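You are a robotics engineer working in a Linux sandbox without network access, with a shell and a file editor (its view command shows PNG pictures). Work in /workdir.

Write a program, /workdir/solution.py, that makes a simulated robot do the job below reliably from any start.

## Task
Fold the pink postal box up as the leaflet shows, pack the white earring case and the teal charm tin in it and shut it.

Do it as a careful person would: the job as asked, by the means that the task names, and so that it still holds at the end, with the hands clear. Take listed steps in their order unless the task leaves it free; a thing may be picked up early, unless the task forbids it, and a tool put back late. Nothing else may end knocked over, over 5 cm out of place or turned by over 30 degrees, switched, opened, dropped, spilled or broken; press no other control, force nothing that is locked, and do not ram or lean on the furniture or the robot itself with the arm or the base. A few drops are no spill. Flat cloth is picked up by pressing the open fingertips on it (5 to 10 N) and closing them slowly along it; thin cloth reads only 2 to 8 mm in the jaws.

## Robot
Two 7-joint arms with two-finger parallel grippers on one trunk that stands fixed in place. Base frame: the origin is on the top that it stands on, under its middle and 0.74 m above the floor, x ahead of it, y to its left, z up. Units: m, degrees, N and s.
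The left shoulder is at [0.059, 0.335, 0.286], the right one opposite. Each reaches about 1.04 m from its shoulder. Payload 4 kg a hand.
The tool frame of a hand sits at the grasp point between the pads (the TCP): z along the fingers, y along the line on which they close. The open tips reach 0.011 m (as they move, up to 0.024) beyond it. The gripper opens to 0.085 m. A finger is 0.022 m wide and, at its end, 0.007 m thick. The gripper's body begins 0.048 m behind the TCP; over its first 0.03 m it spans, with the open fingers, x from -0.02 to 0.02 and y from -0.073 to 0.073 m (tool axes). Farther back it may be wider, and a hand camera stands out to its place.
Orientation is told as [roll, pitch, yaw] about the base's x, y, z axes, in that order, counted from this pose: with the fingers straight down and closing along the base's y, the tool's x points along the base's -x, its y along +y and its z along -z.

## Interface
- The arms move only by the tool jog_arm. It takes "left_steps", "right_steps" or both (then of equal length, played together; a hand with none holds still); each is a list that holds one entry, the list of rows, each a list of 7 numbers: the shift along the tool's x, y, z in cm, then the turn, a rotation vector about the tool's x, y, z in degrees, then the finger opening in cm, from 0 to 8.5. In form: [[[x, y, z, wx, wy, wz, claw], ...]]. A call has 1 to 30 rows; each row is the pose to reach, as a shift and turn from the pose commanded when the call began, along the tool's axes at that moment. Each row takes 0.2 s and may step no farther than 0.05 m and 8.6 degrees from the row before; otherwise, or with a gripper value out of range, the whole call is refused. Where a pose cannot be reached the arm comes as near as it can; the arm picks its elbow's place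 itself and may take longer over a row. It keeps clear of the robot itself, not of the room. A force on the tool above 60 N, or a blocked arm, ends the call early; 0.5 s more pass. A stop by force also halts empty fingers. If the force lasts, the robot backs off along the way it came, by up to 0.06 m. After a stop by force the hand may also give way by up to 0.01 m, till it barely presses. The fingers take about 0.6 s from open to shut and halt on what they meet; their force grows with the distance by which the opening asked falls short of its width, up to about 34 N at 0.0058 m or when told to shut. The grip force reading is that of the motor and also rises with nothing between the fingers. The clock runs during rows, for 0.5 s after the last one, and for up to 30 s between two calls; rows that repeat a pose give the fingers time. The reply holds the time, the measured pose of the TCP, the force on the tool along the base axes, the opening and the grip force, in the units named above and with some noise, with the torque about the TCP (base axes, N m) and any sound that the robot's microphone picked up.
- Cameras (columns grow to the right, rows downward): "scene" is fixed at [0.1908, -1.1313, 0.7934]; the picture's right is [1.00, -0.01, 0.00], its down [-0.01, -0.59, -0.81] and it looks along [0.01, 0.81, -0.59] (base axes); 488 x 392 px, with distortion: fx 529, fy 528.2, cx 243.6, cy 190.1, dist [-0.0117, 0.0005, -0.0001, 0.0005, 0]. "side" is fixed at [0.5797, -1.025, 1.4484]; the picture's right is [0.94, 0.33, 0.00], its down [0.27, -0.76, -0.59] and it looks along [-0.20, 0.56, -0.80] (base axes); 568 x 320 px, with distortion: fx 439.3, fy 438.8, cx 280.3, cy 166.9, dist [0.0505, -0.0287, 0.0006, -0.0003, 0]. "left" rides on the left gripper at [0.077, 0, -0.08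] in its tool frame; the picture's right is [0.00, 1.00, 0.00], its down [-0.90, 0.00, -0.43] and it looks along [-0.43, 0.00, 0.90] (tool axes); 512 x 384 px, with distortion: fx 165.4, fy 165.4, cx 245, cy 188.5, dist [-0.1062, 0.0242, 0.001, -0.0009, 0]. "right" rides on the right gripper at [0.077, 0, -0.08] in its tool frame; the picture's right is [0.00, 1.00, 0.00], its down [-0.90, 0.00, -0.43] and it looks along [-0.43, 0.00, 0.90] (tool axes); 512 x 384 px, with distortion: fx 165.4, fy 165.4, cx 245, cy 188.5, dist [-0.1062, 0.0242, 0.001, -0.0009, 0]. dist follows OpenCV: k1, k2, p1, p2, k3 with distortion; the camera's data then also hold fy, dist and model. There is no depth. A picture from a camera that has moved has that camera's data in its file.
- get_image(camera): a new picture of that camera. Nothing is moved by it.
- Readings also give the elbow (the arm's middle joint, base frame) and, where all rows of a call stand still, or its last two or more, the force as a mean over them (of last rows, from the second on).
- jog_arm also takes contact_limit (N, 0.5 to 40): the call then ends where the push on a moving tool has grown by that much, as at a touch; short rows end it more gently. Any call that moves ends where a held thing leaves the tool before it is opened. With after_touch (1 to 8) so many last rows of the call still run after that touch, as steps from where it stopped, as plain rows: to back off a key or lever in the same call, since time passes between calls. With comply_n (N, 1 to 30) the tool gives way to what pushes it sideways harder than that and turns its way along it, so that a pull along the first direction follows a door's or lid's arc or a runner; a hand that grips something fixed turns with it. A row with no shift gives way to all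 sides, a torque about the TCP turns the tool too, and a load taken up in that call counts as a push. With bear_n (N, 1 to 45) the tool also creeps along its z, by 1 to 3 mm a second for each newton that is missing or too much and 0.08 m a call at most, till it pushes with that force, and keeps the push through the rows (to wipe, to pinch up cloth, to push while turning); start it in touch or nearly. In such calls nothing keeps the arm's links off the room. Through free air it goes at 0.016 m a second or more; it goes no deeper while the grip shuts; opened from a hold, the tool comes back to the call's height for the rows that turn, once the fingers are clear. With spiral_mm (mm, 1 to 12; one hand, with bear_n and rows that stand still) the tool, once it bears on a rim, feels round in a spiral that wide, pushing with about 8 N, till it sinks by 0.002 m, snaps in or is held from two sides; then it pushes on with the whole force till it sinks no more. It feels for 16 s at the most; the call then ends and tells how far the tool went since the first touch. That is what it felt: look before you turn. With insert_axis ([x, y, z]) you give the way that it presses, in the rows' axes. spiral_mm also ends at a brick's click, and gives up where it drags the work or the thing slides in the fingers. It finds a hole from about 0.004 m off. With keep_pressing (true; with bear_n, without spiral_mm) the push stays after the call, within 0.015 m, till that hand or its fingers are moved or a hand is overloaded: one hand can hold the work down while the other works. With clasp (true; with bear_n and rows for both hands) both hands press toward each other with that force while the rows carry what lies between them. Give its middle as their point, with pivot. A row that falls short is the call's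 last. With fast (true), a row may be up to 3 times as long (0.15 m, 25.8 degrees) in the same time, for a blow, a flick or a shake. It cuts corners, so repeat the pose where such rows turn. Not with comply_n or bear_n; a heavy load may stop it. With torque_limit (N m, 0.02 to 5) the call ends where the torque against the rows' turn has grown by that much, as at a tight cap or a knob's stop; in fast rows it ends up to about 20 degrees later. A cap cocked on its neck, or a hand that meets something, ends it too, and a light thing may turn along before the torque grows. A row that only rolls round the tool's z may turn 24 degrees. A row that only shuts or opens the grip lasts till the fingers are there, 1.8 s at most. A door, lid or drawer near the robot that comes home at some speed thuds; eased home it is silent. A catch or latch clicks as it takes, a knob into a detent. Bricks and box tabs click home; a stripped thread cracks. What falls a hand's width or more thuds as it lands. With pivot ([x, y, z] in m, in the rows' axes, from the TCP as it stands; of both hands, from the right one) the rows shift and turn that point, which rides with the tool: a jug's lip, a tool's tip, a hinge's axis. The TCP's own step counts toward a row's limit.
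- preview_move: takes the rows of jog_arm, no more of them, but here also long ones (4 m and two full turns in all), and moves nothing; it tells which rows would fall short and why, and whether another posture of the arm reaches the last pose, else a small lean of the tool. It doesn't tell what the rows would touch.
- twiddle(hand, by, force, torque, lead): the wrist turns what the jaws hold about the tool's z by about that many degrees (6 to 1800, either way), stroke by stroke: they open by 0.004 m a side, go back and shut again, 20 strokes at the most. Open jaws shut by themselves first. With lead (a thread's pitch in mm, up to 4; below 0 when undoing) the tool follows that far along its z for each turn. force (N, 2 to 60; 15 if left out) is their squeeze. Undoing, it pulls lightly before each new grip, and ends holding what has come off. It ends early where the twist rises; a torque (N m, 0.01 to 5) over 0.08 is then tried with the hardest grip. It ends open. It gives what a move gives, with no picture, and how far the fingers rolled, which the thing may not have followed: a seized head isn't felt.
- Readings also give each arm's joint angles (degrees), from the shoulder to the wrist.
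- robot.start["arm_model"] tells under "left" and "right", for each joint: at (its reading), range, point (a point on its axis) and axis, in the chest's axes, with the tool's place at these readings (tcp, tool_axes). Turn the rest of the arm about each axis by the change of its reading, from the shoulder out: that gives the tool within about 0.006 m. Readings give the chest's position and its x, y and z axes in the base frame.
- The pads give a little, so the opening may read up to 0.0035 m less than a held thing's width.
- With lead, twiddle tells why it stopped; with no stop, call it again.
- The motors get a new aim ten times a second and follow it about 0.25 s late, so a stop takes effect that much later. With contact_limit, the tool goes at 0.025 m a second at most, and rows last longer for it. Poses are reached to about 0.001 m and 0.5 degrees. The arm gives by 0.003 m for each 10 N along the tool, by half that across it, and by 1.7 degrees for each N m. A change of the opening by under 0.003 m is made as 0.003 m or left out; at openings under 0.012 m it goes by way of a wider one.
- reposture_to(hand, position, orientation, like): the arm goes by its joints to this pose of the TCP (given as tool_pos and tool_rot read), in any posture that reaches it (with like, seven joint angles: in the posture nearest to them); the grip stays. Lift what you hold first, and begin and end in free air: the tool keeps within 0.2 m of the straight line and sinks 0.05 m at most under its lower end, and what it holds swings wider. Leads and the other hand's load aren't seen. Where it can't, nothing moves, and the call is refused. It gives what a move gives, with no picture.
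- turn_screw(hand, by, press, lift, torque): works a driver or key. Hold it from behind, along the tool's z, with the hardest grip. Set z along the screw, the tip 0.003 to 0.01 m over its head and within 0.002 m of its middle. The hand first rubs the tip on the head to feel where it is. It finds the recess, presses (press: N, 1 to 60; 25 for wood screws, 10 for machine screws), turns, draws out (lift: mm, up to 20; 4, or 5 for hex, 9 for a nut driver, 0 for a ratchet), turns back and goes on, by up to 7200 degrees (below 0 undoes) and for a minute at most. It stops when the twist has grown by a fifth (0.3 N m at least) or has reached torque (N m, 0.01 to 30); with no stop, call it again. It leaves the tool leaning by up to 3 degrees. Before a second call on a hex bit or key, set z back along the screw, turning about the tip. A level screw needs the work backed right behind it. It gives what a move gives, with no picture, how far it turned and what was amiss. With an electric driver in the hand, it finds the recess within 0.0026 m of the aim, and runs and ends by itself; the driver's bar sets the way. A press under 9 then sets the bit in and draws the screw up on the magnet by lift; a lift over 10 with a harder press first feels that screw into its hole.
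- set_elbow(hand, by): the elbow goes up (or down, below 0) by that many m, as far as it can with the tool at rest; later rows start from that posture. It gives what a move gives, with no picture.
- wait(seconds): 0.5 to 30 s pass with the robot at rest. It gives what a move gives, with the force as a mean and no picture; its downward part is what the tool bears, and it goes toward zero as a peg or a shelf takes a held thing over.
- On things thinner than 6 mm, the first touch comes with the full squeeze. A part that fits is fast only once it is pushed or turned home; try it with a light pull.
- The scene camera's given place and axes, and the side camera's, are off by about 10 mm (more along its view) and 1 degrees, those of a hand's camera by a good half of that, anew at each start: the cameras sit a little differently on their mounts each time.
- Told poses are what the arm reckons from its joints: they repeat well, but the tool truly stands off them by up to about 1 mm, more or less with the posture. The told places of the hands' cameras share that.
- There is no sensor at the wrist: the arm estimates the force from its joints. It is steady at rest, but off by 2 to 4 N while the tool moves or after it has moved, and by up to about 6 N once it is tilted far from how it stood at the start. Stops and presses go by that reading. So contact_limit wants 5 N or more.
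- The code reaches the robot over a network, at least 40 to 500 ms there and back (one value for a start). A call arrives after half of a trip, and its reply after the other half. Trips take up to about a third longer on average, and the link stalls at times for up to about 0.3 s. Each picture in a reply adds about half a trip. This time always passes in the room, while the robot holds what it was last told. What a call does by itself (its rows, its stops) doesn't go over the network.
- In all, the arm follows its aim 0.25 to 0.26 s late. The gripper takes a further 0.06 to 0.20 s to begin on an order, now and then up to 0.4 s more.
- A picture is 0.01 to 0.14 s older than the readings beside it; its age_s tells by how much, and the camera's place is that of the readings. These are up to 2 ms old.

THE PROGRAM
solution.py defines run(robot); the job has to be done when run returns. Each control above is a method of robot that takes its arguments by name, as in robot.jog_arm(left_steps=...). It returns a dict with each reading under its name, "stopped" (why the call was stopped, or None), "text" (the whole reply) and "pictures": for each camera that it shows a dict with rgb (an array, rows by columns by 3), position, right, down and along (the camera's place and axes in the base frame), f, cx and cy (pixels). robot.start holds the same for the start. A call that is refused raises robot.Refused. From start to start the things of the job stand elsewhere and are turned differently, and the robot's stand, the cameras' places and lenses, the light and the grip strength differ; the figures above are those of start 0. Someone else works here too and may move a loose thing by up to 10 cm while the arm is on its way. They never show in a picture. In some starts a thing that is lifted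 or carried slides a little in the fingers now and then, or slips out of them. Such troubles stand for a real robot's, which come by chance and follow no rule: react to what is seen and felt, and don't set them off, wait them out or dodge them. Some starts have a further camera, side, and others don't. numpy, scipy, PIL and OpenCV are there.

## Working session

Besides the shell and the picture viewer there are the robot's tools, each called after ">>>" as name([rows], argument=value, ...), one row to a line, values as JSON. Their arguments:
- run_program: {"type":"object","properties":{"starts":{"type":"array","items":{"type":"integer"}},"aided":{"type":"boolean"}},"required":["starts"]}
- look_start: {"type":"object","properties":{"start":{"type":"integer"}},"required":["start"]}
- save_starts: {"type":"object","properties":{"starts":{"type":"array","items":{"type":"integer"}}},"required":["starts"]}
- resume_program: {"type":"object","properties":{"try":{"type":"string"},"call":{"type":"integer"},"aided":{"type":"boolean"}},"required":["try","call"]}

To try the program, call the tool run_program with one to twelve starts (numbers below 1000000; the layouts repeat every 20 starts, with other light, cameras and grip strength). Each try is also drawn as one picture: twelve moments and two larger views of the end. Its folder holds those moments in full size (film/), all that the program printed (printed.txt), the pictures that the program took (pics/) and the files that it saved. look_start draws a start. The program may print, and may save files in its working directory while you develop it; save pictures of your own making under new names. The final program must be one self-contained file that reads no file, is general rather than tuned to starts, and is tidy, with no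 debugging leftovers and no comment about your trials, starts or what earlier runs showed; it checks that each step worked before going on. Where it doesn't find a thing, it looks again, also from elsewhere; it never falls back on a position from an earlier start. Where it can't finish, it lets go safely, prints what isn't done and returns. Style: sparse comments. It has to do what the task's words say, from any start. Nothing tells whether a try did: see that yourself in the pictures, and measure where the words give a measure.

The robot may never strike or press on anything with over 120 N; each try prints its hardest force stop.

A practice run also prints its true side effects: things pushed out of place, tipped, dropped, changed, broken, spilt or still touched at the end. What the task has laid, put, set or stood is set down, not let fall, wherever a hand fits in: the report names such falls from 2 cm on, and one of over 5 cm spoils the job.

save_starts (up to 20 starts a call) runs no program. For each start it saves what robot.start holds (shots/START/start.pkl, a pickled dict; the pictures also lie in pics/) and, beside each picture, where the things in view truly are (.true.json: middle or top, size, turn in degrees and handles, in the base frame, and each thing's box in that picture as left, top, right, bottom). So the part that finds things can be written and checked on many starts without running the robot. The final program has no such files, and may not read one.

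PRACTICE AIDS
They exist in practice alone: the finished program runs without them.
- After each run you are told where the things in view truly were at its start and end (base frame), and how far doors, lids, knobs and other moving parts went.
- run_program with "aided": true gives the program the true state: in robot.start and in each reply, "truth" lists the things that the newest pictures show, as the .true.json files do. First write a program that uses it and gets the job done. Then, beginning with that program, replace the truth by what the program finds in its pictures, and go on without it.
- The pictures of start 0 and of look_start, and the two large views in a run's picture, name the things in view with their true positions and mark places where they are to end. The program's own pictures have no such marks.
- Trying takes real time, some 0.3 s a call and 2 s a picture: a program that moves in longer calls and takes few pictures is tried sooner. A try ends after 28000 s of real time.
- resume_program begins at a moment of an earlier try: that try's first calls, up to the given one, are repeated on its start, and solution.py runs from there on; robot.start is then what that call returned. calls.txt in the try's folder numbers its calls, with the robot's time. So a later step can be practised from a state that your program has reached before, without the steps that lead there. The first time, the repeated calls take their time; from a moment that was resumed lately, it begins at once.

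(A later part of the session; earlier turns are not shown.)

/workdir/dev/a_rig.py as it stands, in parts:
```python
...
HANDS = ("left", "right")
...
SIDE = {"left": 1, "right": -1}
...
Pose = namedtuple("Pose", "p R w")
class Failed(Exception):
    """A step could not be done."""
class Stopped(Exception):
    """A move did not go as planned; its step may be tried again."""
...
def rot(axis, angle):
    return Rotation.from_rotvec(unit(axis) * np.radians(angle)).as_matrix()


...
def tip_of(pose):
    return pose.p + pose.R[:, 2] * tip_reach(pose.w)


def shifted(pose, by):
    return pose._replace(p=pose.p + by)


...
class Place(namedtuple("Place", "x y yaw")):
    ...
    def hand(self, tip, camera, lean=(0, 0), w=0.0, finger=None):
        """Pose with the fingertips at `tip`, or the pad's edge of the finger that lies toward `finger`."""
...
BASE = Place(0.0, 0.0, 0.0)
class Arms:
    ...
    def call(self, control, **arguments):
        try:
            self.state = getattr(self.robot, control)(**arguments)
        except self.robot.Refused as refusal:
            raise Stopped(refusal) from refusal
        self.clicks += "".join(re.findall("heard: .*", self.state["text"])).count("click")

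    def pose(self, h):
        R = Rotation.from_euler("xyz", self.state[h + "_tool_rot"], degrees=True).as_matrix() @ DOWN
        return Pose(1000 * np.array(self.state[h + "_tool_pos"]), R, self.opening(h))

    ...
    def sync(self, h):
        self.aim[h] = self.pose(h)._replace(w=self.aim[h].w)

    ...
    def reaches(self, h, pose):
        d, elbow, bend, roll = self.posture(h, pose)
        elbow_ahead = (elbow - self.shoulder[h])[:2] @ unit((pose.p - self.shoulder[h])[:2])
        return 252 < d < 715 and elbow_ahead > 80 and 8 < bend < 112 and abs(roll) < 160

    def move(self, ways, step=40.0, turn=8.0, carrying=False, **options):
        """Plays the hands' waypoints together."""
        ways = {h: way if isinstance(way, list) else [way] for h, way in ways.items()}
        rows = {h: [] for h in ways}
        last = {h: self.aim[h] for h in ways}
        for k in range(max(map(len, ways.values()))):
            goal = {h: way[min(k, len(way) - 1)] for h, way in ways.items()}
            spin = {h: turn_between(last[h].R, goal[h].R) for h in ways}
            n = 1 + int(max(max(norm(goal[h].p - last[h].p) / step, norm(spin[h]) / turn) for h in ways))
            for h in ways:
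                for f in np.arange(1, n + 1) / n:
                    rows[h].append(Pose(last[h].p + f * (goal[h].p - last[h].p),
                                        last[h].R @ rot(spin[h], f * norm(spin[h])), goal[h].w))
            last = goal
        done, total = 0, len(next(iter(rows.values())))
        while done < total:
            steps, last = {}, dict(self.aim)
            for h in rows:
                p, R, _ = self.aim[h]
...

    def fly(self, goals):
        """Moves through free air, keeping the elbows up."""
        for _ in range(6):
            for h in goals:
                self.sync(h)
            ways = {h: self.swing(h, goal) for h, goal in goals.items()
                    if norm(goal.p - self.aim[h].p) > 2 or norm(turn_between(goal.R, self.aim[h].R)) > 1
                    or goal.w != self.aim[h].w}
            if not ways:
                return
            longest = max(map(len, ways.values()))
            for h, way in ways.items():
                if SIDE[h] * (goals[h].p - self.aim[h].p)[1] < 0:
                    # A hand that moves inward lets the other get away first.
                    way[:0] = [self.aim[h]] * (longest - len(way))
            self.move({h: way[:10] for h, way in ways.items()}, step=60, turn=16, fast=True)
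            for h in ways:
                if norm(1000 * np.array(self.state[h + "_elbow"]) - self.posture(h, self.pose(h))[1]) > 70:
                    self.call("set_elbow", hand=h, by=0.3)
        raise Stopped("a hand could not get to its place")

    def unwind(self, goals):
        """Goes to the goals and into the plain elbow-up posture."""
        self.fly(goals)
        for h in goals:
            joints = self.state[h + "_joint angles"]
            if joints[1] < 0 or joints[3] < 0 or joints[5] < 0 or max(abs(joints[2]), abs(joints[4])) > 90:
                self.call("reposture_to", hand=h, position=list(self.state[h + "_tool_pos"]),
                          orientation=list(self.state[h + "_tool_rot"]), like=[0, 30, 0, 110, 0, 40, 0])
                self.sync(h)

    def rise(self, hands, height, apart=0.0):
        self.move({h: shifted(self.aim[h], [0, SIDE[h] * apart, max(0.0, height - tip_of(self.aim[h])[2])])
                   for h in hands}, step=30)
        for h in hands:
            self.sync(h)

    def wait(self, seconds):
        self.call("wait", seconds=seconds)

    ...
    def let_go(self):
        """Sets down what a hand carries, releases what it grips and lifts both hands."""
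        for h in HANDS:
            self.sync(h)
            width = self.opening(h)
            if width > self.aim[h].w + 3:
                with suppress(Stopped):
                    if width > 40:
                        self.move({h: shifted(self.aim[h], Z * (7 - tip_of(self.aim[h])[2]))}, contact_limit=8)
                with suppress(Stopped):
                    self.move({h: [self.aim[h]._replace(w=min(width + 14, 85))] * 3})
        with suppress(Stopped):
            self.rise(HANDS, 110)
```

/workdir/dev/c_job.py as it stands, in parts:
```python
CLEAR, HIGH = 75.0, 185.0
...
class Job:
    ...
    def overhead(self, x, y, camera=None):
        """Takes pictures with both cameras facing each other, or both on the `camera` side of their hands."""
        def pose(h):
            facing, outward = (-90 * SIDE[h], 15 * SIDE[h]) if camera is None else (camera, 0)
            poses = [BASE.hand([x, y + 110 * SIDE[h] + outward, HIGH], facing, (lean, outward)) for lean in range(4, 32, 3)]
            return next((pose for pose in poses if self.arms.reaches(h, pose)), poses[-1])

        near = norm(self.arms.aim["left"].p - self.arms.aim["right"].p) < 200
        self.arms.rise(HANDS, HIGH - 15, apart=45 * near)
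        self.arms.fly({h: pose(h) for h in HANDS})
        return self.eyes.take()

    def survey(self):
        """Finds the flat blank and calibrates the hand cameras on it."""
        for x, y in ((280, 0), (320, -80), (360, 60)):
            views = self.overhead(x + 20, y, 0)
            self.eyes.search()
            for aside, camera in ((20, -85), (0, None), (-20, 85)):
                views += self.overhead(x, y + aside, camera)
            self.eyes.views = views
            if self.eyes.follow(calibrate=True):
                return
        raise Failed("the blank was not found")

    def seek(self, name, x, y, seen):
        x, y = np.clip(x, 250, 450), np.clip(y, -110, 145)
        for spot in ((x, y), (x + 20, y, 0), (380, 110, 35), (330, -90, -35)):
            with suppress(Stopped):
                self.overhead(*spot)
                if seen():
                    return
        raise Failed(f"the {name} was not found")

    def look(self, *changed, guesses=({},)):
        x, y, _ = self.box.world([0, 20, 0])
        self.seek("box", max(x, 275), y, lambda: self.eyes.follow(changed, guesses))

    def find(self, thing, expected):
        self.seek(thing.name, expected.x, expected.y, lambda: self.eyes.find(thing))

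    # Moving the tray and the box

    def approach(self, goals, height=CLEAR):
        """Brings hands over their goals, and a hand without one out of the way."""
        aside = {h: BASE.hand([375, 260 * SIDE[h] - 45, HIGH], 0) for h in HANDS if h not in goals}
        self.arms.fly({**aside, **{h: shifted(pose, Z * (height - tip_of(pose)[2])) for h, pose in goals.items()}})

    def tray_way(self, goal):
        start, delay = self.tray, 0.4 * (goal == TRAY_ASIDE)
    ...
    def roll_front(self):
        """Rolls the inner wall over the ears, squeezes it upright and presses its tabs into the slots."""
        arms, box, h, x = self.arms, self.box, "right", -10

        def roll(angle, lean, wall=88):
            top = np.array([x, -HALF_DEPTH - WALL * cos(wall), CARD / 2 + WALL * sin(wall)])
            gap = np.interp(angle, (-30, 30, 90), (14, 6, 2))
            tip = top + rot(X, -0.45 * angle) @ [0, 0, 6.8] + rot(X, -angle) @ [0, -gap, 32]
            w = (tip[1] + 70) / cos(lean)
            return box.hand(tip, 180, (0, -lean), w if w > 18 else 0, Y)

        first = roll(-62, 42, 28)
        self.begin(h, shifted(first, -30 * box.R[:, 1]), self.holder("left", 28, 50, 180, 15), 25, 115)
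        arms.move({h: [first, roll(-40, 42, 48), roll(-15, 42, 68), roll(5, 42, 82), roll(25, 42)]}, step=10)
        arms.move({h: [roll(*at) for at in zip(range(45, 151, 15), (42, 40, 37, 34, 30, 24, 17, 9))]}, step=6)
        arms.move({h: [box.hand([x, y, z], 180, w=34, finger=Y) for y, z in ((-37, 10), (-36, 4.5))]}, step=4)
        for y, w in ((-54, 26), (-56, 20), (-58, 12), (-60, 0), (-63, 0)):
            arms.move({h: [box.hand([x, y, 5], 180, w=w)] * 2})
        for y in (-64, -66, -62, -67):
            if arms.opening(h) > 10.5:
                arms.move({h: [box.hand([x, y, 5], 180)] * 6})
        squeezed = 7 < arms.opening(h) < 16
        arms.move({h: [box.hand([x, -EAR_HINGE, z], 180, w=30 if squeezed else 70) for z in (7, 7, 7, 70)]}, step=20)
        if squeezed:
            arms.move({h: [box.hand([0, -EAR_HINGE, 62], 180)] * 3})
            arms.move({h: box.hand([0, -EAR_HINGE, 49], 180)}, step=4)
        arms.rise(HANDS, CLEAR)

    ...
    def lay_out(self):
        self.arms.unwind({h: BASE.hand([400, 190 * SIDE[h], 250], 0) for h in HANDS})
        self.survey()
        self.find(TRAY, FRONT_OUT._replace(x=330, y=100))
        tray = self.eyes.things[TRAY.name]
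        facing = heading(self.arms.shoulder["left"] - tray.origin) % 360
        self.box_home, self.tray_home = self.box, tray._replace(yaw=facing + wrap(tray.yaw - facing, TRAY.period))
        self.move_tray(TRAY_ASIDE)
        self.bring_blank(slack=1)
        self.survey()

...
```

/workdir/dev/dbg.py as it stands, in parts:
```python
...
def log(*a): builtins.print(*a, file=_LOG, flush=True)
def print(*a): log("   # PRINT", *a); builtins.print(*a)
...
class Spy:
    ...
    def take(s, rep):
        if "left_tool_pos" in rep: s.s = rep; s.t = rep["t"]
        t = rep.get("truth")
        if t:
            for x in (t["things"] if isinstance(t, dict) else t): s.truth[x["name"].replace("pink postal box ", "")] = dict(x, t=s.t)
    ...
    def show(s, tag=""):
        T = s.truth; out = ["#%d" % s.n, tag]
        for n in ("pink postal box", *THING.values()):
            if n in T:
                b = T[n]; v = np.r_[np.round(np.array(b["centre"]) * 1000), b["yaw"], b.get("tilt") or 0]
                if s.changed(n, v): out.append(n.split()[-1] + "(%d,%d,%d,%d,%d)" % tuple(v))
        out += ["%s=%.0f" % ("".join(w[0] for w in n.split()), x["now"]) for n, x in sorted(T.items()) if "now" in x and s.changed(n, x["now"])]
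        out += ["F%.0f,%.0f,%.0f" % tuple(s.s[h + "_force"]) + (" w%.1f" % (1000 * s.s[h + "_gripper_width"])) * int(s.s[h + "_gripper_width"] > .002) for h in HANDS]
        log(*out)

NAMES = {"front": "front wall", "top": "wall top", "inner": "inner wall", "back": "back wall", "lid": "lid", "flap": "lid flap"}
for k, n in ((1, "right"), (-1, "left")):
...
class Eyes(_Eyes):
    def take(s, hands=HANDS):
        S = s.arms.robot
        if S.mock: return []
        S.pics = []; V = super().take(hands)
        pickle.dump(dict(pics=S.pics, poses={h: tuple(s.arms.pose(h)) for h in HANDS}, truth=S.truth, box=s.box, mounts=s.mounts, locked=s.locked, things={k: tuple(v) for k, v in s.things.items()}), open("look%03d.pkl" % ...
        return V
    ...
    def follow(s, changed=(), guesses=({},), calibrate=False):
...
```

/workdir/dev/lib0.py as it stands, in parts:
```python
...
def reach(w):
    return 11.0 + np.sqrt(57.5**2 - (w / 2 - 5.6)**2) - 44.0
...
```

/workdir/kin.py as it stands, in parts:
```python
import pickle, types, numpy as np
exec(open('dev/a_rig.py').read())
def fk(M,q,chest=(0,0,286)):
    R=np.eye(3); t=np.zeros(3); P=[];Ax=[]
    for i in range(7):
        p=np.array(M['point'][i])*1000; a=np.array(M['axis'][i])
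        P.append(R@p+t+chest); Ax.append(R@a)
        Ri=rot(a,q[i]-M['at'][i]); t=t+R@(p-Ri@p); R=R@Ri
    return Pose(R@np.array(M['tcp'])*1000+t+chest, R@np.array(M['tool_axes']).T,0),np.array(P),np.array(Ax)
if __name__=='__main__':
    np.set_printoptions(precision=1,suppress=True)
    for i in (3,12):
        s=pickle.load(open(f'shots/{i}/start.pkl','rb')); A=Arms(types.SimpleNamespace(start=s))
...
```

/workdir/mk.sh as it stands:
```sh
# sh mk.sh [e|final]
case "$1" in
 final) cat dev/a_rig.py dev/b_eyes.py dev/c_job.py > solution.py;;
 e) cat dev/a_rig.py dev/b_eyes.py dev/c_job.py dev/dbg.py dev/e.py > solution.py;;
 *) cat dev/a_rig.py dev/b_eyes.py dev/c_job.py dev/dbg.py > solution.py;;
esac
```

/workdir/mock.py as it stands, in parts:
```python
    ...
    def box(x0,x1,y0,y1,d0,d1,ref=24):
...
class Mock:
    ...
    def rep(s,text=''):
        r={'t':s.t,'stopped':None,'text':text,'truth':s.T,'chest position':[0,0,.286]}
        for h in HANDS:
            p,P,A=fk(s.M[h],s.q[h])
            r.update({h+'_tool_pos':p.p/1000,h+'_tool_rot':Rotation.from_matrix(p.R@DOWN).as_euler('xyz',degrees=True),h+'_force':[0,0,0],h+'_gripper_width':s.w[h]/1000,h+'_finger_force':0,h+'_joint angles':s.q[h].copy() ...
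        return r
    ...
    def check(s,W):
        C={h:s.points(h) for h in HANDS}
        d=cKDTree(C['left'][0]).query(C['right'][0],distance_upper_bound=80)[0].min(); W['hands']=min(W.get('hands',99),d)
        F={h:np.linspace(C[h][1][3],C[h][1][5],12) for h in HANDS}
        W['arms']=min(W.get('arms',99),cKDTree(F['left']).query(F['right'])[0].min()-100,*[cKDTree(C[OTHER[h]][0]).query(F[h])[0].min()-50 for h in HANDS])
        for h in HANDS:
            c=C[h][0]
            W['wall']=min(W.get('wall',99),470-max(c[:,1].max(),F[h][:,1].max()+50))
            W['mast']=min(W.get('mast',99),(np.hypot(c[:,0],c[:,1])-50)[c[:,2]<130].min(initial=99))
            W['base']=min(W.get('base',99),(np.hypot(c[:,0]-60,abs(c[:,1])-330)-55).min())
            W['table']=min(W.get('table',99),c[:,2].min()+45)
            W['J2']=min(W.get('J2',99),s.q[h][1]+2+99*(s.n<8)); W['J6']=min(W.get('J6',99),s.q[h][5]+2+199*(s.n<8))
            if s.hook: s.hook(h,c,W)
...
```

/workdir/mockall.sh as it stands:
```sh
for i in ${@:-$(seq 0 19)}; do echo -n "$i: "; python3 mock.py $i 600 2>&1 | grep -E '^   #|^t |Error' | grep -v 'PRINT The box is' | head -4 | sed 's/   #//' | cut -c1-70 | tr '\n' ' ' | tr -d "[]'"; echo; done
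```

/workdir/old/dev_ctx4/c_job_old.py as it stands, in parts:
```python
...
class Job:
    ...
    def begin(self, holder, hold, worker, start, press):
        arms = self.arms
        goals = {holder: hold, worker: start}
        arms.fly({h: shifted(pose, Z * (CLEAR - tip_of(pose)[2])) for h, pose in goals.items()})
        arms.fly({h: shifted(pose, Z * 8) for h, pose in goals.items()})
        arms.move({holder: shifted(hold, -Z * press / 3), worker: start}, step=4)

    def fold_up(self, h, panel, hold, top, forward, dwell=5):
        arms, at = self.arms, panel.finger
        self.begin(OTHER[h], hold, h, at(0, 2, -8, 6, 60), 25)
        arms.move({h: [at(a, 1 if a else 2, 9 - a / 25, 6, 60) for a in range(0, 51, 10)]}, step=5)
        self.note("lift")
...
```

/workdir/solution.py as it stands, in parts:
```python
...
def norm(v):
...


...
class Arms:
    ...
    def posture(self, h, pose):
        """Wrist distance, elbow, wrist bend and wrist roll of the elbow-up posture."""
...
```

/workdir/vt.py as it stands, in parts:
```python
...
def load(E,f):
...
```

```bash
cd /workdir && python3 - <<'E'
s=open('mock.py').read()
s=s.replace("        r={'t':s.t,","        if os.environ.get('Q'): s.n2=getattr(s,'n2',0)+1; print('Q',s.n2,*[(np.round(s.q[h]).astype(int).tolist(),np.round(fk(s.M[h],s.q[h])[0].p).astype(int).tolist()) for h in HANDS],text[:30],file=open('/tmp/q.txt','a'))\n        s.n+=1\n        r={'t':s.t,")
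open('mock.py','w').write(s)
E
for i in 3 6; do rm -f /tmp/q.txt; Q=1 python3 mock.py $i 1 >/dev/null; grep -m1 -B9 -E 'wall=-[0-9][0-9]|out of' /tmp/q.txt | tr -d ' '; echo; done
```

```text
Q92([61,35,9,140,-117,15,150],[224,30,19])([46,48,12,92,-17,47,-113],[428,-5,21])
Q93([61,35,9,140,-117,15,150],[224,30,19])([51,37,14,97,-15,52,-118],[380,-7,98])
Q94([61,35,9,140,-117,15,150],[224,30,19])([40,50,10,84,-20,60,-108],[432,-6,44])
Q95([61,35,9,140,-117,15,150],[224,30,19])([41,35,6,99,-23,62,-109],[327,-13,122])
Q96([61,35,9,140,-117,15,150],[224,30,19])([41,35,6,99,-23,62,-109],[327,-13,122])
Q97([61,35,9,140,-117,15,150],[224,30,19])([36,49,7,83,-23,66,-105],[424,-9,70])
Q98([61,35,9,140,-117,15,150],[224,30,19])([35,49,8,80,-22,68,-105],[435,-8,76])
Q99([-1,28,-72,130,-139,-33,169],[224,30,154])([35,43,8,76,-21,77,-108],[435,-8,152])J6=-31
Q100([-10,26,-83,125,-146,-41,174],[224,30,193])([36,41,9,73,-21,83,-110],[435,-8,191])J6=-39
Q101([-27,67,-110,117,-134,-80,175],[282,128,207])([0,19,-30,111,-12,60,38],[307,-113,205])wall=-98J6=-78

Q103([29,41,-35,139,-62,-16,95],[222,30,19])([41,36,5,98,-22,62,-109],[326,-12,122])J6=-14
Q104([29,41,-35,139,-62,-16,95],[222,30,19])([41,36,5,98,-22,62,-109],[326,-12,122])
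Q105([29,41,-35,139,-62,-16,95],[222,30,19])([35,49,6,82,-22,66,-105],[423,-5,70])J6=-14
Q106([29,41,-35,139,-62,-16,95],[222,30,19])([35,49,6,80,-21,68,-105],[434,-5,76])J6=-14
Q107([82,11,32,132,-31,30,61],[222,30,154])([35,43,7,76,-20,78,-109],[434,-5,152])J6=-2
Q108([87,5,36,128,-20,37,50],[222,30,193])([35,41,7,73,-20,83,-110],[434,-5,191])J2=7
Q109([59,15,46,119,-31,67,93],[282,128,207])([-1,20,-32,111,-11,60,37],[307,-112,205])
Q110([59,15,46,119,-31,67,93],[282,128,207])([-12,16,-39,117,-12,58,70],[282,-134,207])
Q111([59,15,46,119,-31,67,93],[282,128,207])([28,53,2,62,-19,96,-70],[427,-30,150])
Q112([85,14,37,134,-39,28,70],[222,30,138])([31,71,10,30,-27,117,-115],[474,3,130])righthandoutofreachrow2
cut: write error: Broken pipe
```

```bash
cd /workdir && cat > bend.py <<'E'
from mock import *
src=open('solution.py').read(); m=Mock(int(sys.argv[1])); os.chdir('/tmp'); G={}; exec(compile(src,'/workdir/solution.py','exec'),G); G['Arms'].check_grip=lambda *a:None
A=G['Arms'](m); St={}
def hook(h,c,W):
    f=sys._getframe(); names=[]
    while f:
        if isinstance(f.f_locals.get('self'),G['Job']): names.append(f.f_code.co_name)
        f=f.f_back
    n=[n for n in names if n not in('approach','begin','fold_up','repeat','<lambda>')][0]
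    d,e,b,r=A.posture(h,fk(m.M[h],m.q[h])[0]); q=m.q[h]
    St.setdefault((n,h),[]).append((d,b,q[5],q[1],-abs(q[4]),-abs(q[6]),-norm(e-fk(m.M[h],q)[1][3])))
m.hook=hook; G['run'](m)
print('d bend J6 J2 J5 J7 elbowdev')
for k,v in St.items(): print(k[0],k[1][0],*np.round(np.min(v,0)).astype(int))
E
python3 bend.py 0 | paste - - | column -t -s$'\t'; grep -c set_elbow runs/045_start5/calls.txt
```

```text
21bash: column: command not found
```

```bash
cd /workdir && python3 bend.py 0 | paste - -; sed -n 150,153p runs/045_start5/calls.txt | cut -c1-200
```

```text
The box is folded, packed and shut.	d bend J6 J2 J5 J7 elbowdev
lay_out l 473 68 68 11 -14 -129 -79	lay_out r 473 67 68 10 -42 -132 -245
overhead l 287 20 23 -4 -48 -123 -92	overhead r 287 20 21 -2 -44 -127 -126
slide_tray l 276 11 11 13 -37 -89 -93	slide_tray r 388 49 48 8 -11 -49 -32
drag l 331 24 26 12 -35 -80 -65	drag r 273 17 17 8 -19 -78 -33
fold_side l 296 8 2 12 -54 -98 -55	fold_side r 288 7 1 12 -66 -71 -56
fold_ear l 264 5 -9 11 -58 -85 -89	fold_ear r 264 5 -7 11 -48 -80 -134
fold_front l 276 9 -12 11 -67 -104 -113	fold_front r 396 43 43 14 -33 -129 -108
roll_front l 276 9 8 12 -111 -149 -56	roll_front r 409 29 38 16 -44 -109 -129
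carry l 394 55 55 11 -29 -80 -126	carry r 285 15 15 11 -38 -126 -150
fold_wing l 344 14 7 14 -34 -72 -77	fold_wing r 344 14 7 14 -35 -74 -56
fold_flap l 337 17 10 13 -76 -77 -44	fold_flap r 399 46 47 16 -24 -123 -71
put_in l 295 27 29 12 -23 -89 -43	put_in r 393 51 54 10 -26 -59 -56
push_lid l 315 10 12 9 -60 -138 -55	push_lid r 290 32 28 19 -44 -93 -128
150 254.0 s set_elbow
151 255.6 s set_elbow
152 256.8 s jog_arm
153 258.2 s set_elbow
```

```bash
cd /workdir && python3 - <<'E'
s=open('dev/a_rig.py').read()
a=s.index('            for h in ways:\n                if norm(1000 * np.array(self.state[h + "_elbow"])'); b=s.index('    def rise(')
s=s[:a]+'''            for h, way in ways.items():
                self.straighten(h, 70 if len(way) > 10 else slack)
        raise Stopped("a hand could not get to its place")

    def straighten(self, h, slack):
        """Raises the elbow if it is more than `slack` from its top."""
        if norm(1000 * np.array(self.state[h + "_elbow"]) - self.posture(h, self.pose(h))[1]) > slack:
            self.call("set_elbow", hand=h, by=0.3)

    def unwind(self):
        """Brings an arm that is flipped at the shoulder or the wrist into the plain posture."""
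        for h in HANDS:
            joints = self.state[h + "_joint angles"]
            if min(joints[1] + 8, joints[3], joints[5]) < 0 or max(abs(joints[2]), abs(joints[4])) > 90:
                self.call("reposture_to", hand=h, position=list(self.state[h + "_tool_pos"]),
                          orientation=list(self.state[h + "_tool_rot"]), like=[0, 30, 0, 110, 0, 40, 0])
                self.sync(h)

'''+s[b:]
s=s.replace("def fly(self, goals):","def fly(self, goals, slack=70):")
open('dev/a_rig.py','w').write(s)
s=open('dev/c_job.py').read()
s=s.replace('''        self.arms.unwind({h: BASE.hand([400, 190 * SIDE[h], 250], 0) for h in HANDS})
''','''        self.arms.fly({h: BASE.hand([400, 190 * SIDE[h], 250], 0) for h in HANDS})
''')
s=s.replace('''apart=45 * near)
''','''apart=45 * near)
        self.arms.unwind()
''')
s=s.replace('''        self.arms.fly({**aside, **{h: shifted(pose, Z * (height - tip_of(pose)[2])) for h, pose in goals.items()}})''','''        over = {h: shifted(pose, Z * (height - tip_of(pose)[2])) for h, pose in goals.items()}
        self.arms.fly({**aside, **over}, slack=30)''')
s=s.replace("first = roll(-62, 42, 28)","first = roll(-62, 34, 28)").replace("roll(-40, 42, 48)","roll(-40, 38, 48)")
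open('dev/c_job.py','w').write(s)
s=open('dev/dbg.py').read()
s=s.replace('''        log(*out)

NAMES''','''        for h in HANDS:
            q = np.array(s.s[h + "_joint angles"])
            if q[1] < 4 or q[5] < 8 or abs(q[[2, 4]]).max() > 80 or abs(q[6]) > 150: out.append("Q" + h[0] + ",".join("%.0f" % v for v in q))
        log(*out)

NAMES''')
open('dev/dbg.py','w').write(s)
s=open('mock.py').read()
s=s.replace("s.q[h][1]+2+99","s.q[h][1]+15+99").replace("s.q[h][5]+2+199","s.q[h][5]+25+199")
open('mock.py','w').write(s)
E
sh mk.sh; (sh mockall.sh $(seq 0 19)) 2>&1 | cut -c1-200
```

```text
0: t 568.199999999996 
1: t 548.5999999999925 
2: t 560.9999999999947 
3: t 549.0999999999927 
4: t 563.4999999999956 
5: 116 fold_up+17 J6=-9 117 overhead+8 J6=-18 t 595.7000000000003 
6: 1 lay_out+1 wall=-3 66 overhead+10 wall=-4 289 overhead+10 wall=-122 J2=-20 291 overhead+8 J2=3 
7: 23 approach+4 hands=5 t 576.5999999999972 
8: t 563.6999999999953 
9: t 550.0999999999929 
10: 1 lay_out+1 wall=1 t 553.5999999999935 
11: 26 overhead+10 wall=-103 t 575.8999999999972 
12: 1 lay_out+1 wall=-127 26 overhead+10 wall=-129 t 564.7999999999957 
13: 26 overhead+10 wall=-138 105 fold_up+17 J6=-9 106 overhead+8 J6=-18 t 573.1999999999974 
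14: 24 overhead+10 wall=-17 t 570.6999999999964 
15: t 584.1999999999988 
16: t 583.9999999999986 
17: 25 overhead+10 wall=-15 t 572.5999999999967 
18: t 560.499999999995 
19: 27 overhead+10 wall=-123 106 fold_up+17 J6=-9 107 overhead+8 J6=-17 t 576.5999999999976 
```

```bash
cd /workdir && for i in 11 6 12; do rm -f /tmp/q.txt; Q=1 python3 mock.py $i 1 >/dev/null 2>&1; grep -m1 -B3 -A2 -E 'wall=-[0-9][0-9][0-9]|out of' /tmp/q.txt | tr -d ' ' | sed 's/)(.*)/)/'; echo; done; python3 - <<'E'
import pickle
s=pickle.load(open('shots/12/start.pkl','rb')); print(s['left_joint angles'],s['left_elbow'],s['arm_model']['left']['range'])
E
```

```text
Q23([16,32,-20,138,43,15,-76],[290,187,33])
Q24([0,23,-40,134,29,31,-63],[290,188,99])
Q25([-18,9,-54,125,9,51,-42],[290,188,194])
Q26([-56,33,-74,115,13,69,64],[298,276,207])wall=-103
Q27([-7,14,-3,117,-13,70,101],[298,276,207])
Q28([68,40,5,91,-15,55,-54],[220,-129,99])

Q286([70,29,15,143,-41,11,-53],[188,115,33])
Q287([91,18,40,140,-24,29,-68],[188,115,99])
Q288([107,0,49,130,0,50,-94],[188,115,194])
Q289([114,-35,95,123,14,70,60],[259,276,207])wall=-122J2=-20
Q290([155,-12,161,122,-9,71,101],[259,276,207])
Q291([155,-12,161,122,-9,71,101],[259,276,207])J2=3

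Q1([8,6,-2,103,0,70,-51],[398,274,289])wall=-127
Q2([13,11,-11,101,2,68,-25],[400,190,274])
Q3([13,11,-11,101,2,68,-25],[400,190,274])

[-12.4, 13.0, 28.2, 87.2, -6.2, 81.3, -139.1] [0.1539, 0.357, 0.695] [[-175.0, 175.0], [-126.0, 126.0], [-175.0, 175.0], [2.0, 145.0], [-175.0, 175.0], [-117.0, 117.0], [-175.0, 175.0]]
```

```bash
cd /workdir && python3 - <<'E'
s=open('dev/a_rig.py').read()
s=s.replace('''    def move(self, ways''','''    def leaned(self, h, pose):
        """The pose, leaned forward about the fingertips as little as makes it easy to reach."""
        tip = tip_of(pose)
        poses = (Pose(tip + rot(Y, lean) @ (pose.p - tip), rot(Y, lean) @ pose.R, pose.w) for lean in range(0, 36, 3))
        return next((other for other in poses if self.reaches(h, other)), pose)

    def move(self, ways''')
s=s.replace("for _ in range(6):\n            for h in goals:","for _ in range(9):\n            for h in goals:").replace("way[:10]","way[:6]").replace("70 if len(way) > 10 else slack","55 if len(way) > 6 else slack").replace("slack=70","slack=55")
a=s.index('    def rise('); b=s.index('    def wait(')
s=s[:a]+'''    def rise(self, hands, height, spread=False):
        """Lifts the fingertips straight up; with `spread` the hands also make room for turning."""
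        goals = {h: shifted(self.aim[h], Z * max(0.0, height - tip_of(self.aim[h])[2])) for h in hands}
        if spread:
            apart = 45 * (norm(self.aim["left"].p - self.aim["right"].p) < 200)
            goals = {h: self.leaned(h, shifted(pose, Y * SIDE[h] * apart)) for h, pose in goals.items()}
        self.move(goals, step=30)
        for h in hands:
            self.sync(h)

'''+s[b:]
s=s.replace("elbow_ahead > 80","elbow_ahead > 90")
open('dev/a_rig.py','w').write(s)
s=open('dev/c_job.py').read()
a=s.index('        def pose(h):'); b=s.index('        return self.eyes.take()')
s=s[:a]+'''        arms = self.arms

        def pose(h):
            facing, outward = (-90 * SIDE[h], 15 * SIDE[h]) if camera is None else (camera, 0)
            return arms.leaned(h, BASE.hand([x, y + 110 * SIDE[h] + outward, HIGH], facing, (4, outward)))

        arms.rise(HANDS, HIGH - 15, spread=True)
        arms.unwind()
        arms.fly({h: pose(h) for h in HANDS})
'''+s[b:]
open('dev/c_job.py','w').write(s)
s=open('mock.py').read()
s=s.replace("470-max(","470+200*(s.n<3)-max(")
open('mock.py','w').write(s)
E
sh mk.sh; (sh mockall.sh $(seq 0 19)) 2>&1 | cut -c1-200
```

```text
0: t 587.9999999999986 
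1: t 564.5999999999956 
2: 138 overhead+8 hands=7 t 580.8999999999979 
3: 139 overhead+8 hands=6 t 569.099999999996 
4: 147 overhead+8 hands=6 t 580.5999999999976 
5: t 617.3000000000029 
6: 149 overhead+8 hands=6 t 582.3999999999978 
7: 27 approach+4 hands=5 t 597.8000000000001 
8: t 584.199999999998 
9: 68 overhead+10 wall=1 139 overhead+8 hands=6 t 570.2999999999961 
10: 140 overhead+8 hands=6 t 570.799999999996 
11: 28 overhead+10 wall=-126 t 601.3000000000006 
12: 30 overhead+10 wall=-161 t 594.7999999999989 
13: 30 overhead+10 wall=-144 t 594.8999999999996 
14: 28 overhead+10 wall=-12 151 overhead+8 hands=6 t 593.799999999999 
15: t 608.4000000000012 
16: t 611.000000000002 
17: 28 overhead+10 wall=-4 149 overhead+8 hands=7 t 592.599999999999 
18: 149 overhead+8 hands=6 t 583.199999999998 
19: 29 overhead+10 wall=-127 t 590.9999999999993 
```

```bash
cd /workdir && for i in 12 19; do rm -f /tmp/q.txt; Q=1 python3 mock.py $i 1 >/dev/null 2>&1; grep -m1 -B7 -A2 -E 'wall=-[0-9][0-9][0-9]|out of' /tmp/q.txt | tr -d ' ' | sed 's/)(.*)/)/'; echo; done; python3 mock.py 3 1 > /dev/null 2>&1; grep -B3 "hands=" /tmp/log.txt | cut -c1-60
```

```text
Q23([14,20,8,138,-7,22,-157],[319,296,79])
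Q24([10,29,4,141,-11,10,-154],[319,296,33])
Q25([10,29,4,141,-11,10,-154],[319,296,33])
Q26([22,31,-16,139,39,13,-100],[279,180,33])
Q27([23,30,-18,144,51,11,-89],[255,187,33])
Q28([-1,21,-46,139,32,30,-71],[255,188,99])
Q29([-21,24,-61,117,11,65,-46],[263,188,193])
Q30([-55,46,-90,117,25,73,28],[293,264,205])wall=-161
Q31([-5,13,-5,118,-13,68,82],[293,264,205])
Q32([-9,14,-6,117,-13,70,99],[298,276,207])

Q22([39,23,7,131,-6,26,-152],[314,163,79])
Q23([36,31,5,133,-9,16,-150],[314,163,33])
Q24([36,31,5,133,-9,16,-150],[314,163,33])
Q25([18,32,-18,135,35,17,-88],[307,178,33])
Q26([16,32,-21,138,44,16,-76],[290,187,33])
Q27([-1,23,-41,134,29,31,-63],[290,188,99])
Q28([-16,23,-53,114,10,65,-42],[296,188,194])
Q29([-55,39,-82,116,19,70,37],[297,264,205])wall=-127
Q30([-4,13,-4,118,-13,68,82],[297,264,205])
Q31([-8,14,-4,117,-13,70,99],[298,276,207])

#136 roll_front+17 F0,0,0 F0,0,0 Ql34,39,-26,139,-48,-10,82
#137 roll_front+22 F0,0,0 F0,0,0 w70.0 Ql34,39,-26,139,-48,-
#138 roll_front+26 F0,0,0 F0,0,0 w70.0
   #139 overhead+8 ['hands=6']
```

```bash
cd /workdir && python3 - <<'E'
s=open('dev/a_rig.py').read()
s=s.replace('''            for h, way in ways.items():
                self.straighten(h, 55 if len(way) > 6 else slack)
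''','')
s=s.replace('''            if not ways:
                return
''','''            for h in goals:
                self.straighten(h, 55 if ways else slack)
            if not ways:
                return
''')
open('dev/a_rig.py','w').write(s)
E
sh mk.sh; (sh mockall.sh 3 5 6 7 9 11 12 13 14 17 19) 2>&1 | cut -c1-200; python3 bend.py 12 | paste - -
```

```text
3: 141 overhead+8 hands=6 t 575.0999999999971 
5: t 626.300000000004 
6: 151 overhead+8 hands=6 t 592.8999999999985 
7: 31 approach+4 hands=5 t 605.3000000000013 
9: 141 overhead+8 hands=6 t 579.2999999999975 
11: t 614.8000000000019 
12: t 600.8 
13: 327 overhead+10 wall=2 t 603.900000000001 
14: 152 overhead+8 hands=6 t 601.3000000000008 
17: 149 overhead+8 hands=7 t 597.1 
19: t 598.5000000000006 
The box is folded, packed and shut.	d bend J6 J2 J5 J7 elbowdev
lay_out l 464 68 68 5 -5 -130 -22	lay_out r 474 68 69 11 -8 -121 -41
overhead l 300 22 24 3 -47 -146 -131	overhead r 303 27 28 8 -39 -128 -125
slide_tray l 248 7 7 11 -66 -156 -133	slide_tray r 389 49 48 8 -13 -51 -29
drag l 343 26 26 13 -18 -79 -32	drag r 389 49 48 8 -18 -65 -25
fold_side l 300 8 2 14 -27 -105 -113	fold_side r 283 7 1 14 -44 -64 -89
fold_ear l 264 5 -9 12 -53 -79 -70	fold_ear r 264 5 -9 12 -55 -71 -80
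fold_front l 273 10 -7 10 -39 -82 -85	fold_front r 406 42 43 16 -34 -129 -110
roll_front l 273 10 -9 11 -53 -94 -99	roll_front r 417 29 30 18 -37 -128 -77
carry l 401 55 55 11 -25 -74 -49	carry r 285 15 16 13 -44 -135 -155
fold_wing l 344 15 10 15 -52 -65 -70	fold_wing r 345 15 10 15 -50 -68 -70
fold_flap l 337 17 6 15 -68 -75 -66	fold_flap r 408 46 46 17 -33 -124 -110
put_in l 295 28 28 14 -20 -86 -43	put_in r 393 51 51 8 -23 -57 -43
push_lid l 315 10 13 9 -66 -144 -60	push_lid r 290 32 29 19 -42 -81 -66
```

```bash
cd /workdir && python3 - <<'E'
s=open('dev/c_job.py').read()
a=s.index('    def seek('); b=s.index('    # Moving the tray')
s=s[:a]+'''    def seek(self, name, first, seen):
        for spot in (first, (310, 0, 0), (380, 110, 35), (330, -90, -35), (260, 130, -60)):
            with suppress(Stopped):
                self.overhead(*spot)
                if seen():
                    return
        raise Failed(f"the {name} was not found")

    def look(self, *changed, guesses=({},)):
        spot = max(self.box.x, 270), np.clip(self.box.y, -110, 40)
        self.seek("box", spot, lambda: self.eyes.follow(changed, guesses))

    def find(self, thing, expected):
        spot = np.clip(expected.x, 265, 450), np.clip(expected.y, -110, 130), 0
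        self.seek(thing.name, spot, lambda: self.eyes.find(thing))

'''+s[b:]
s=s.replace("(320, -80), (360, 60))","(300, -80), (360, 30))")
open('dev/c_job.py','w').write(s)
s=open('mock.py').read()
s=s.replace("            W['mast']=","            W['diag']=min(W.get('diag',99),558+200*(s.n<4)-max((c[:,0]+c[:,1]).max()*.707,(F[h][:,0]+F[h][:,1]).max()*.707+50))\n            W['mast']=")
open('mock.py','w').write(s)
E
sh mk.sh; (sh mockall.sh 0 5 11 12 13 16) 2>&1 | cut -c1-200
```

```text
0: t 596.5999999999996 
5: t 622.2000000000036 
11: t 610.4000000000015 
12: t 593.6999999999992 
13: 324 overhead+10 diag=-29 325 overhead+10 diag=-31 327 overhead+8 diag=-26 t 600.7999999999998 
16: t 613.400000000002 
```

>>> run_program(starts=[13,19], aided=true)

```text
start 13: the program ran to its end; ended at 832 s after 404 calls; force stops 0; side effects: pb board was pushed out of place; picture: runs/048_start13/film.png
truly, at the start (base frame, m): pink postal box middle [0.258, -0.109, 0.002], turned 27.0 degrees; white earring case middle [0.515, 0.085, 0.017], turned -133.0 degrees; pink postal box inside top [0.257, -0.108, 0.003], turned 27.0 degrees; teal charm tin middle [0.45, 0.144, 0.017], turned -133.0 degrees; order board middle [0.481, 0.115, 0.006], turned -133.0 degrees; pink postal box right front ear middle [0.396, -0.142, 0.002], turned to -0.0 degrees (shut 90.0, open 0.0); pink postal box inner wall middle [0.327, -0.242, 0.002], turned to -0.0 degrees (shut 90.0, open 0.0); pink postal box wall top middle [0.314, -0.217, 0.002], turned to -0.0 degrees (shut 90.0, open 0.0); pink postal box front wall middle [0.301, -0.191, 0.002], turned to -0.0 degrees (shut 90.0, open 0.0); pink postal box right back ear middle [0.311, 0.021, 0.002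], turned to 0.0 degrees (shut 90.0, open 0.0); pink postal box right lid wing middle [0.26, 0.097, 0.002], turned to 0.0 degrees (shut 90.0, open 0.0); pink postal box right side middle [0.353, -0.06, 0.002], turned to -0.0 degrees (shut 90.0, open 0.0); pink postal box left front ear middle [0.206, -0.24, 0.002], turned to -0.0 degrees (shut 90.0, open 0.0); pink postal box lid middle [0.176, 0.05, 0.002], turned to -0.0 degrees (shut 90.0, open 0.0); pink postal box back wall middle [0.216, -0.027, 0.002], turned to -0.0 degrees (shut 90.0, open 0.0); pink postal box lid flap middle [0.138, 0.123, 0.002], turned to 0.0 degrees (shut 90.0, open 0.0)
truly, at the end (base frame, m): pink postal box middle [0.276, -0.003, 0.002], turned 87.0 degrees; white earring case middle [0.243, 0.241, 0.017], turned 90.0 degrees; pink postal box inside top [0.274, -0.003, 0.003], turned 87.0 degrees; teal charm tin middle [0.331, 0.241, 0.017], turned 90.0 degrees; pink postal box left side middle [0.271, -0.088, 0.027], turned to 81.3 degrees (shut 90.0, open 0.0); pink postal box right side middle [0.281, 0.082, 0.027], turned to 81.4 degrees (shut 90.0, open 0.0); pink postal box left front ear middle [0.34, -0.063, 0.031], turned to 82.0 degrees (shut 90.0, open 0.0); pink postal box right front ear middle [0.346, 0.05, 0.031], turned to 82.6 degrees (shut 90.0, open 0.0); pink postal box right back ear middle [0.189, 0.087, 0.027], turned to -0.2 degrees (shut 90.0, open 0.0); pink postal box left back ear middle [0.18, -0.083, 0.027], turned to -0.4 degrees (shut 90.0, open 0.0); order board middle [0.288, 0.241, 0.006], turned 90.0 degrees; pink postal box front wall middle [0.368, -0.008, 0.003], turned to 2.8 degrees (shut 90.0, open 0.0); pink postal box back wall middle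 [0.184, 0.002, 0.002], turned to 0.0 degrees (shut 90.0, open 0.0); pink postal box wall top middle [0.397, -0.009, 0.004], turned to 0.1 degrees (shut 90.0, open 0.0); pink postal box inner wall middle [0.425, -0.011, 0.006], turned to -0.1 degrees (shut 90.0, open 0.0); pink postal box right lid wing middle [0.099, 0.103, 0.002], turned to 0.0 degrees (shut 90.0, open 0.0)
truly, parts that move: pink postal box right front ear turns from 90 (shut) to 0 (open) degrees: -0 at the start, -9.8 to 143.6 on the way, 82.6 at the end; pink postal box inner wall turns from 90 (shut) to 0 (open) degrees: -0 at the start, -1.4 to -0 on the way, -0.1 at the end; pink postal box wall top turns from 90 (shut) to 0 (open) degrees: -0 at the start, -1.6 to 0.1 on the way, 0.1 at the end; pink postal box front wall turns from 90 (shut) to 0 (open) degrees: -0 at the start, -0 to 2.9 on the way, 2.8 at the end; pink postal box right back ear turns from 90 (shut) to 0 (open) degrees: 0 at the start, -9.8 to 0.2 on the way, -0.2 at the end; pink postal box right lid wing turns from 90 (shut) to 0 (open) degrees: 0 at the start, 0 to 0.1 on the way, 0 at the end; pink postal box right side turns from 90 (shut) to 0 (open) degrees: -0 at the start, -0 to 139.3 on the way, 81.4 at the end; pink postal box left front ear turns from 90 (shut) to 0 (open) degrees: -0 at the start, -9.5 to 143.3 on the way, 82 at the end
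Gave up, as it did not work in 4 attempts. Not done: fold and lock the front wall; fold the back ears and the back wall; fold the lid's wings and flap; pack the case and the tin; shut the lid; put the tray back and check the lid.

start 19: the program ran to its end; ended at 225 s after 150 calls; force stops 0; side effects: pb board was pushed out of place; pressed on wally- with the arm or base; picture: runs/048_start19/film.png
truly, at the start (base frame, m): pink postal box middle [0.253, -0.165, 0.002], turned 91.0 degrees; white earring case middle [0.246, 0.168, 0.017], turned 36.0 degrees; pink postal box inside top [0.251, -0.165, 0.003], turned 91.0 degrees; teal charm tin middle [0.297, 0.097, 0.017], turned 36.0 degrees; pink postal box left front ear middle [0.347, -0.271, 0.002], turned to -0.0 degrees (shut 90.0, open 0.0); pink postal box inner wall middle [0.403, -0.164, 0.002], turned to -0.0 degrees (shut 90.0, open 0.0); pink postal box wall top middle [0.374, -0.164, 0.002], turned to -0.0 degrees (shut 90.0, open 0.0); pink postal box left side middle [0.254, -0.272, 0.002], turned to -0.0 degrees (shut 90.0, open 0.0); pink postal box front wall middle [0.345, -0.164, 0.002], turned to -0.0 degrees (shut 90.0, open 0.0); order board middle [0.272, 0.132, 0.006], turned 36.0 degrees; pink postal box right front ear middle [0.344, -0.057, 0.002], turned to -0.0 degrees (shut 90.0, open 0.0); pink postal box left back ear middle [0.162, -0.273, 0.002], turned to 0.0 degrees (shut 90.0, open 0.0); pink postal box right side middle [0.252, -0.058, 0.002], turned to -0.0 degrees (shut 90.0, open 0.0); pink postal box back wall middle [0.161, -0.166, 0.002], turned to -0.0 degrees (shut 90.0, open 0.0); pink postal box left lid wing middle [0.072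, -0.263, 0.002], turned to 0.0 degrees (shut 90.0, open 0.0)
truly, at the end (base frame, m): pink postal box middle [0.274, -0.011, 0.002], turned 94.0 degrees; white earring case middle [0.333, 0.239, 0.017], turned -90.0 degrees; pink postal box inside top [0.272, -0.011, 0.003], turned 94.0 degrees; teal charm tin middle [0.245, 0.239, 0.017], turned -90.0 degrees; pink postal box right side middle [0.269, 0.075, 0.027], turned to 81.2 degrees (shut 90.0, open 0.0); pink postal box right front ear middle [0.361, 0.081, 0.027], turned to -0.1 degrees (shut 90.0, open 0.0); pink postal box left side middle [0.281, -0.118, 0.002], turned to 0.1 degrees (shut 90.0, open 0.0); pink postal box right back ear middle [0.177, 0.069, 0.027], turned to -0.1 degrees (shut 90.0, open 0.0); pink postal box left back ear middle [0.189, -0.123, 0.002], turned to 0.2 degrees (shut 90.0, open 0.0); pink postal box back wall middle [0.182, -0.016, 0.002], turned to 0.0 degrees (shut 90.0, open 0.0); pink postal box front wall middle [0.366, -0.005, 0.002], turned to -0.0 degrees (shut 90.0, open 0.0); pink postal box left front ear middle [0.373, -0.112, 0.002], turned to 0.1 degrees (shut 90.0, open 0.0); pink postal box wall top middle [0.395, -0.003, 0.002], turned to -0.0 degrees (shut 90.0, open 0.0); order board middle [0.288, 0.239, 0.006], turned -90.0 degrees; pink postal box left lid wing middle [0.098, -0.118, 0.002], turned to 0.0 degrees (shut 90.0, open 0.0); pink postal box inner wall middle [0.423, -0.001, 0.002], turned to -0.0 degrees (shut 90.0, open 0.0)
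truly, parts that move: pink postal box left front ear turns from 90 (shut) to 0 (open) degrees: -0 at the start, -0 to 0.1 on the way, 0.1 at the end; pink postal box inner wall turns from 90 (shut) to 0 (open) degrees: -0 at the start, -0 to -0 on the way, -0 at the end; pink postal box wall top turns from 90 (shut) to 0 (open) degrees: -0 at the start, -0 to -0 on the way, -0 at the end; pink postal box left side turns from 90 (shut) to 0 (open) degrees: -0 at the start, -0 to 0.1 on the way, 0.1 at the end; pink postal box front wall turns from 90 (shut) to 0 (open) degrees: -0 at the start, -0 to -0 on the way, -0 at the end; pink postal box right front ear turns from 90 (shut) to 0 (open) degrees: -0 at the start, -11.8 to 0.1 on the way, -0.1 at the end; pink postal box left back ear turns from 90 (shut) to 0 (open) degrees: 0 at the start, 0 to 0.2 on the way, 0.2 at the end; pink postal box right side turns from 90 (shut) to 0 (open) degrees: -0 at the start, -0 to 140.3 on the way, 81.2 at the end
Gave up, as the box was not found. Not done: fold the sides and the front ears; fold and lock the front wall; fold the back ears and the back wall; fold the lid's wings and flap; pack the case and the tin; shut the lid; put the tray back and check the lid.
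```

```bash
cd /workdir; for s in 13 19; do grep -E 'LOOK|FIND|^   ' runs/048_start$s/log.txt | cut -c1-130 | sed 's/LOOK //; s/err //'; done
```

```text
   search
#38 t=69  a0.79 (258,-109,27) -0.1,0.1,-0.4 [ 7.2 -1.9 -9.  -0.6 -0.6 -0.3] [-2.3  0.5 -8.9 -0.  -0.1 -0.4]
#44 FIND tray a0.92 (480,115,48) -0.8,0.1,0.6
#59 FIND tray a0.91 (287,242,90) -0.6,0.8,-0.4
   search
#76 t=149 LOST a0.11 (272,-16,81) -5.0,2.1,-0.5
#85 t=166  a0.87 (277,-18,81) -0.1,0.7,-0.3
#101 t=194  a0.66 (277,-4,87) 0.3,-0.1,-0.5
   search
#135 t=255  a0.81 (277,-3,87) 0.8,0.6,-0.1 [  9.2  -3.1 -11.   -0.5  -0.3  -0.2] [ -4.    1.4 -10.   -0.2  -0.4  -0.1]
   search
#156 t=305 LOST a0.12 (277,-3,87) 0.8,1.4,0.0 s+:0/81
#164 t=320  a0.73 (277,-4,87) 0.9,0.6,-0.2 s+:82/81
#181 t=360  a0.76 (277,-3,87) 0.8,0.6,-0.1 s-:81/81
#201 t=402  a0.70 (277,-3,87) 0.5,0.7,-0.1 e+-:87/83
#223 t=450  a0.85 (277,-3,87) 1.0,0.8,-0.1 e+-:89/83 e--:87/82
#249 t=508  a0.83 (277,-3,87) 0.7,0.5,-0.1 front:0/1
#278 t=569  a0.63 (276,-2,87) 0.4,1.7,0.1 front:70/3
#307 t=631  a0.71 (278,-2,87) 2.5,1.9,0.1 front:2/3 e+-:91/83 e--:90/82
   search
#336 t=691 LOST a0.52 (278,-2,87) 2.5,1.8,0.1 front:2/3 e+-:91/83 e--:90/82
#346 t=709  a0.89 (277,-3,87) 1.7,0.9,-0.1 front:0/3 e+-:90/83 e--:89/82
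#375 t=769  a0.73 (276,-2,87) 0.3,0.9,-0.0 front:0/3 top:7/0
#403 t=828  a0.76 (276,-2,87) 0.2,1.1,-0.2 front:0/3 top:7/0
   # PRINT Gave up, as it did not work in 4 attempts. Not done: fold and lock the front wall; fold the back ears and the back wall
   search
#41 t=60  a0.96 (253,-165,91) 0.1,0.4,0.1 [-3.8  1.9 -7.5 -0.1 -0.5  0.2] [-2.3  0.3  1.   0.1  0.2  0. ]
#48 FIND tray a0.96 (270,132,36) -1.7,-0.1,0.3
#67 FIND tray a0.98 (287,239,90) -1.2,-0.4,0.1
   #77 overhead+10 ['the left upper arm leant on something, up to 42 N', 'hardest press of base, trunk or arm so far: 37 N', 'stop
   #78 overhead+8 ['hardest press of base, trunk or arm so far: 37 N']
   #80 overhead+10 ['hardest press of base, trunk or arm so far: 37 N']
   #82 overhead+11 ['hardest press of base, trunk or arm so far: 37 N']
#84 t=130  a0.97 (276,-48,102) 0.3,-0.1,0.2
   #86 approach+4 ['hardest press of base, trunk or arm so far: 37 N']
   #89 drag+11 ['hardest press of base, trunk or arm so far: 37 N']
   #90 drag+12 ['hardest press of base, trunk or arm so far: 37 N']
   #91 drag+13 ['hardest press of base, trunk or arm so far: 37 N']
   #92 drag+15 ['hardest press of base, trunk or arm so far: 37 N']
   #93 overhead+8 ['hardest press of base, trunk or arm so far: 37 N']
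   #94 overhead+10 ['hardest press of base, trunk or arm so far: 37 N']
   #97 overhead+10 ['hardest press of base, trunk or arm so far: 37 N']
   #98 overhead+11 ['hardest press of base, trunk or arm so far: 37 N']
#100 t=153  a0.89 (274,-10,94) 0.4,0.1,0.1
   #101 overhead+8 ['hardest press of base, trunk or arm so far: 37 N']
   #102 overhead+10 ['hardest press of base, trunk or arm so far: 37 N']
   #105 overhead+10 ['hardest press of base, trunk or arm so far: 37 N']
   #107 overhead+11 ['hardest press of base, trunk or arm so far: 37 N']
   search
   #110 overhead+8 ['hardest press of base, trunk or arm so far: 37 N']
   #111 overhead+10 ['hardest press of base, trunk or arm so far: 37 N']
   #114 overhead+11 ['hardest press of base, trunk or arm so far: 37 N']
   #117 overhead+8 ['hardest press of base, trunk or arm so far: 37 N']
   #118 overhead+10 ['hardest press of base, trunk or arm so far: 37 N']
   #120 overhead+10 ['hardest press of base, trunk or arm so far: 37 N']
   #122 overhead+11 ['hardest press of base, trunk or arm so far: 37 N']
   #125 overhead+8 ['hardest press of base, trunk or arm so far: 37 N']
   #127 overhead+10 ['hardest press of base, trunk or arm so far: 37 N']
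   #128 overhead+10 ['hardest press of base, trunk or arm so far: 37 N']
   #130 overhead+11 ['hardest press of base, trunk or arm so far: 37 N']
#132 t=191  a0.89 (274,-10,94) -0.0,-0.2,0.1 [-3.7  1.4 -7.  -0.1 -0.4  0.1] [-2.6  0.2  1.6  0.2  0.1  0. ]
   #134 approach+4 ['hardest press of base, trunk or arm so far: 37 N']
   #137 begin+4 ['hardest press of base, trunk or arm so far: 37 N']
   #138 begin+5 ['hardest press of base, trunk or arm so far: 37 N']
   #139 fold_up+10 ['hardest press of base, trunk or arm so far: 37 N']
   #140 fold_up+11 ['hardest press of base, trunk or arm so far: 37 N']
   #141 fold_up+12 ['hardest press of base, trunk or arm so far: 37 N']
   #142 fold_up+13 ['hardest press of base, trunk or arm so far: 37 N']
   #143 fold_up+14 ['hardest press of base, trunk or arm so far: 37 N']
   #144 fold_up+17 ['hardest press of base, trunk or arm so far: 37 N']
   #145 overhead+8 ['the left upper arm leant on something, up to 212 N', 'hardest press of base, trunk or arm so far: 209 N', 'st
   #146 overhead+8 ['the left upper arm leant on something, up to 39 N', 'hardest press of base, trunk or arm so far: 209 N', 'sto
   #147 overhead+8 ['the left upper arm leant on something, up to 55 N', 'hardest press of base, trunk or arm so far: 209 N', 'sto
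   #148 overhead+8 ['the left upper arm leant on something, up to 41 N', 'hardest press of base, trunk or arm so far: 209 N', 'sto
   #149 overhead+8 ['the left upper arm leant on something, up to 39 N', 'hardest press of base, trunk or arm so far: 209 N', 'sto
   #150  ['the left upper arm leant on something, up to 11 N', 'hardest press of base, trunk or arm so far: 209 N']
   # PRINT Gave up, as the box was not found. Not done: fold the sides and the front ears; fold and lock the front wall; fold the 
```

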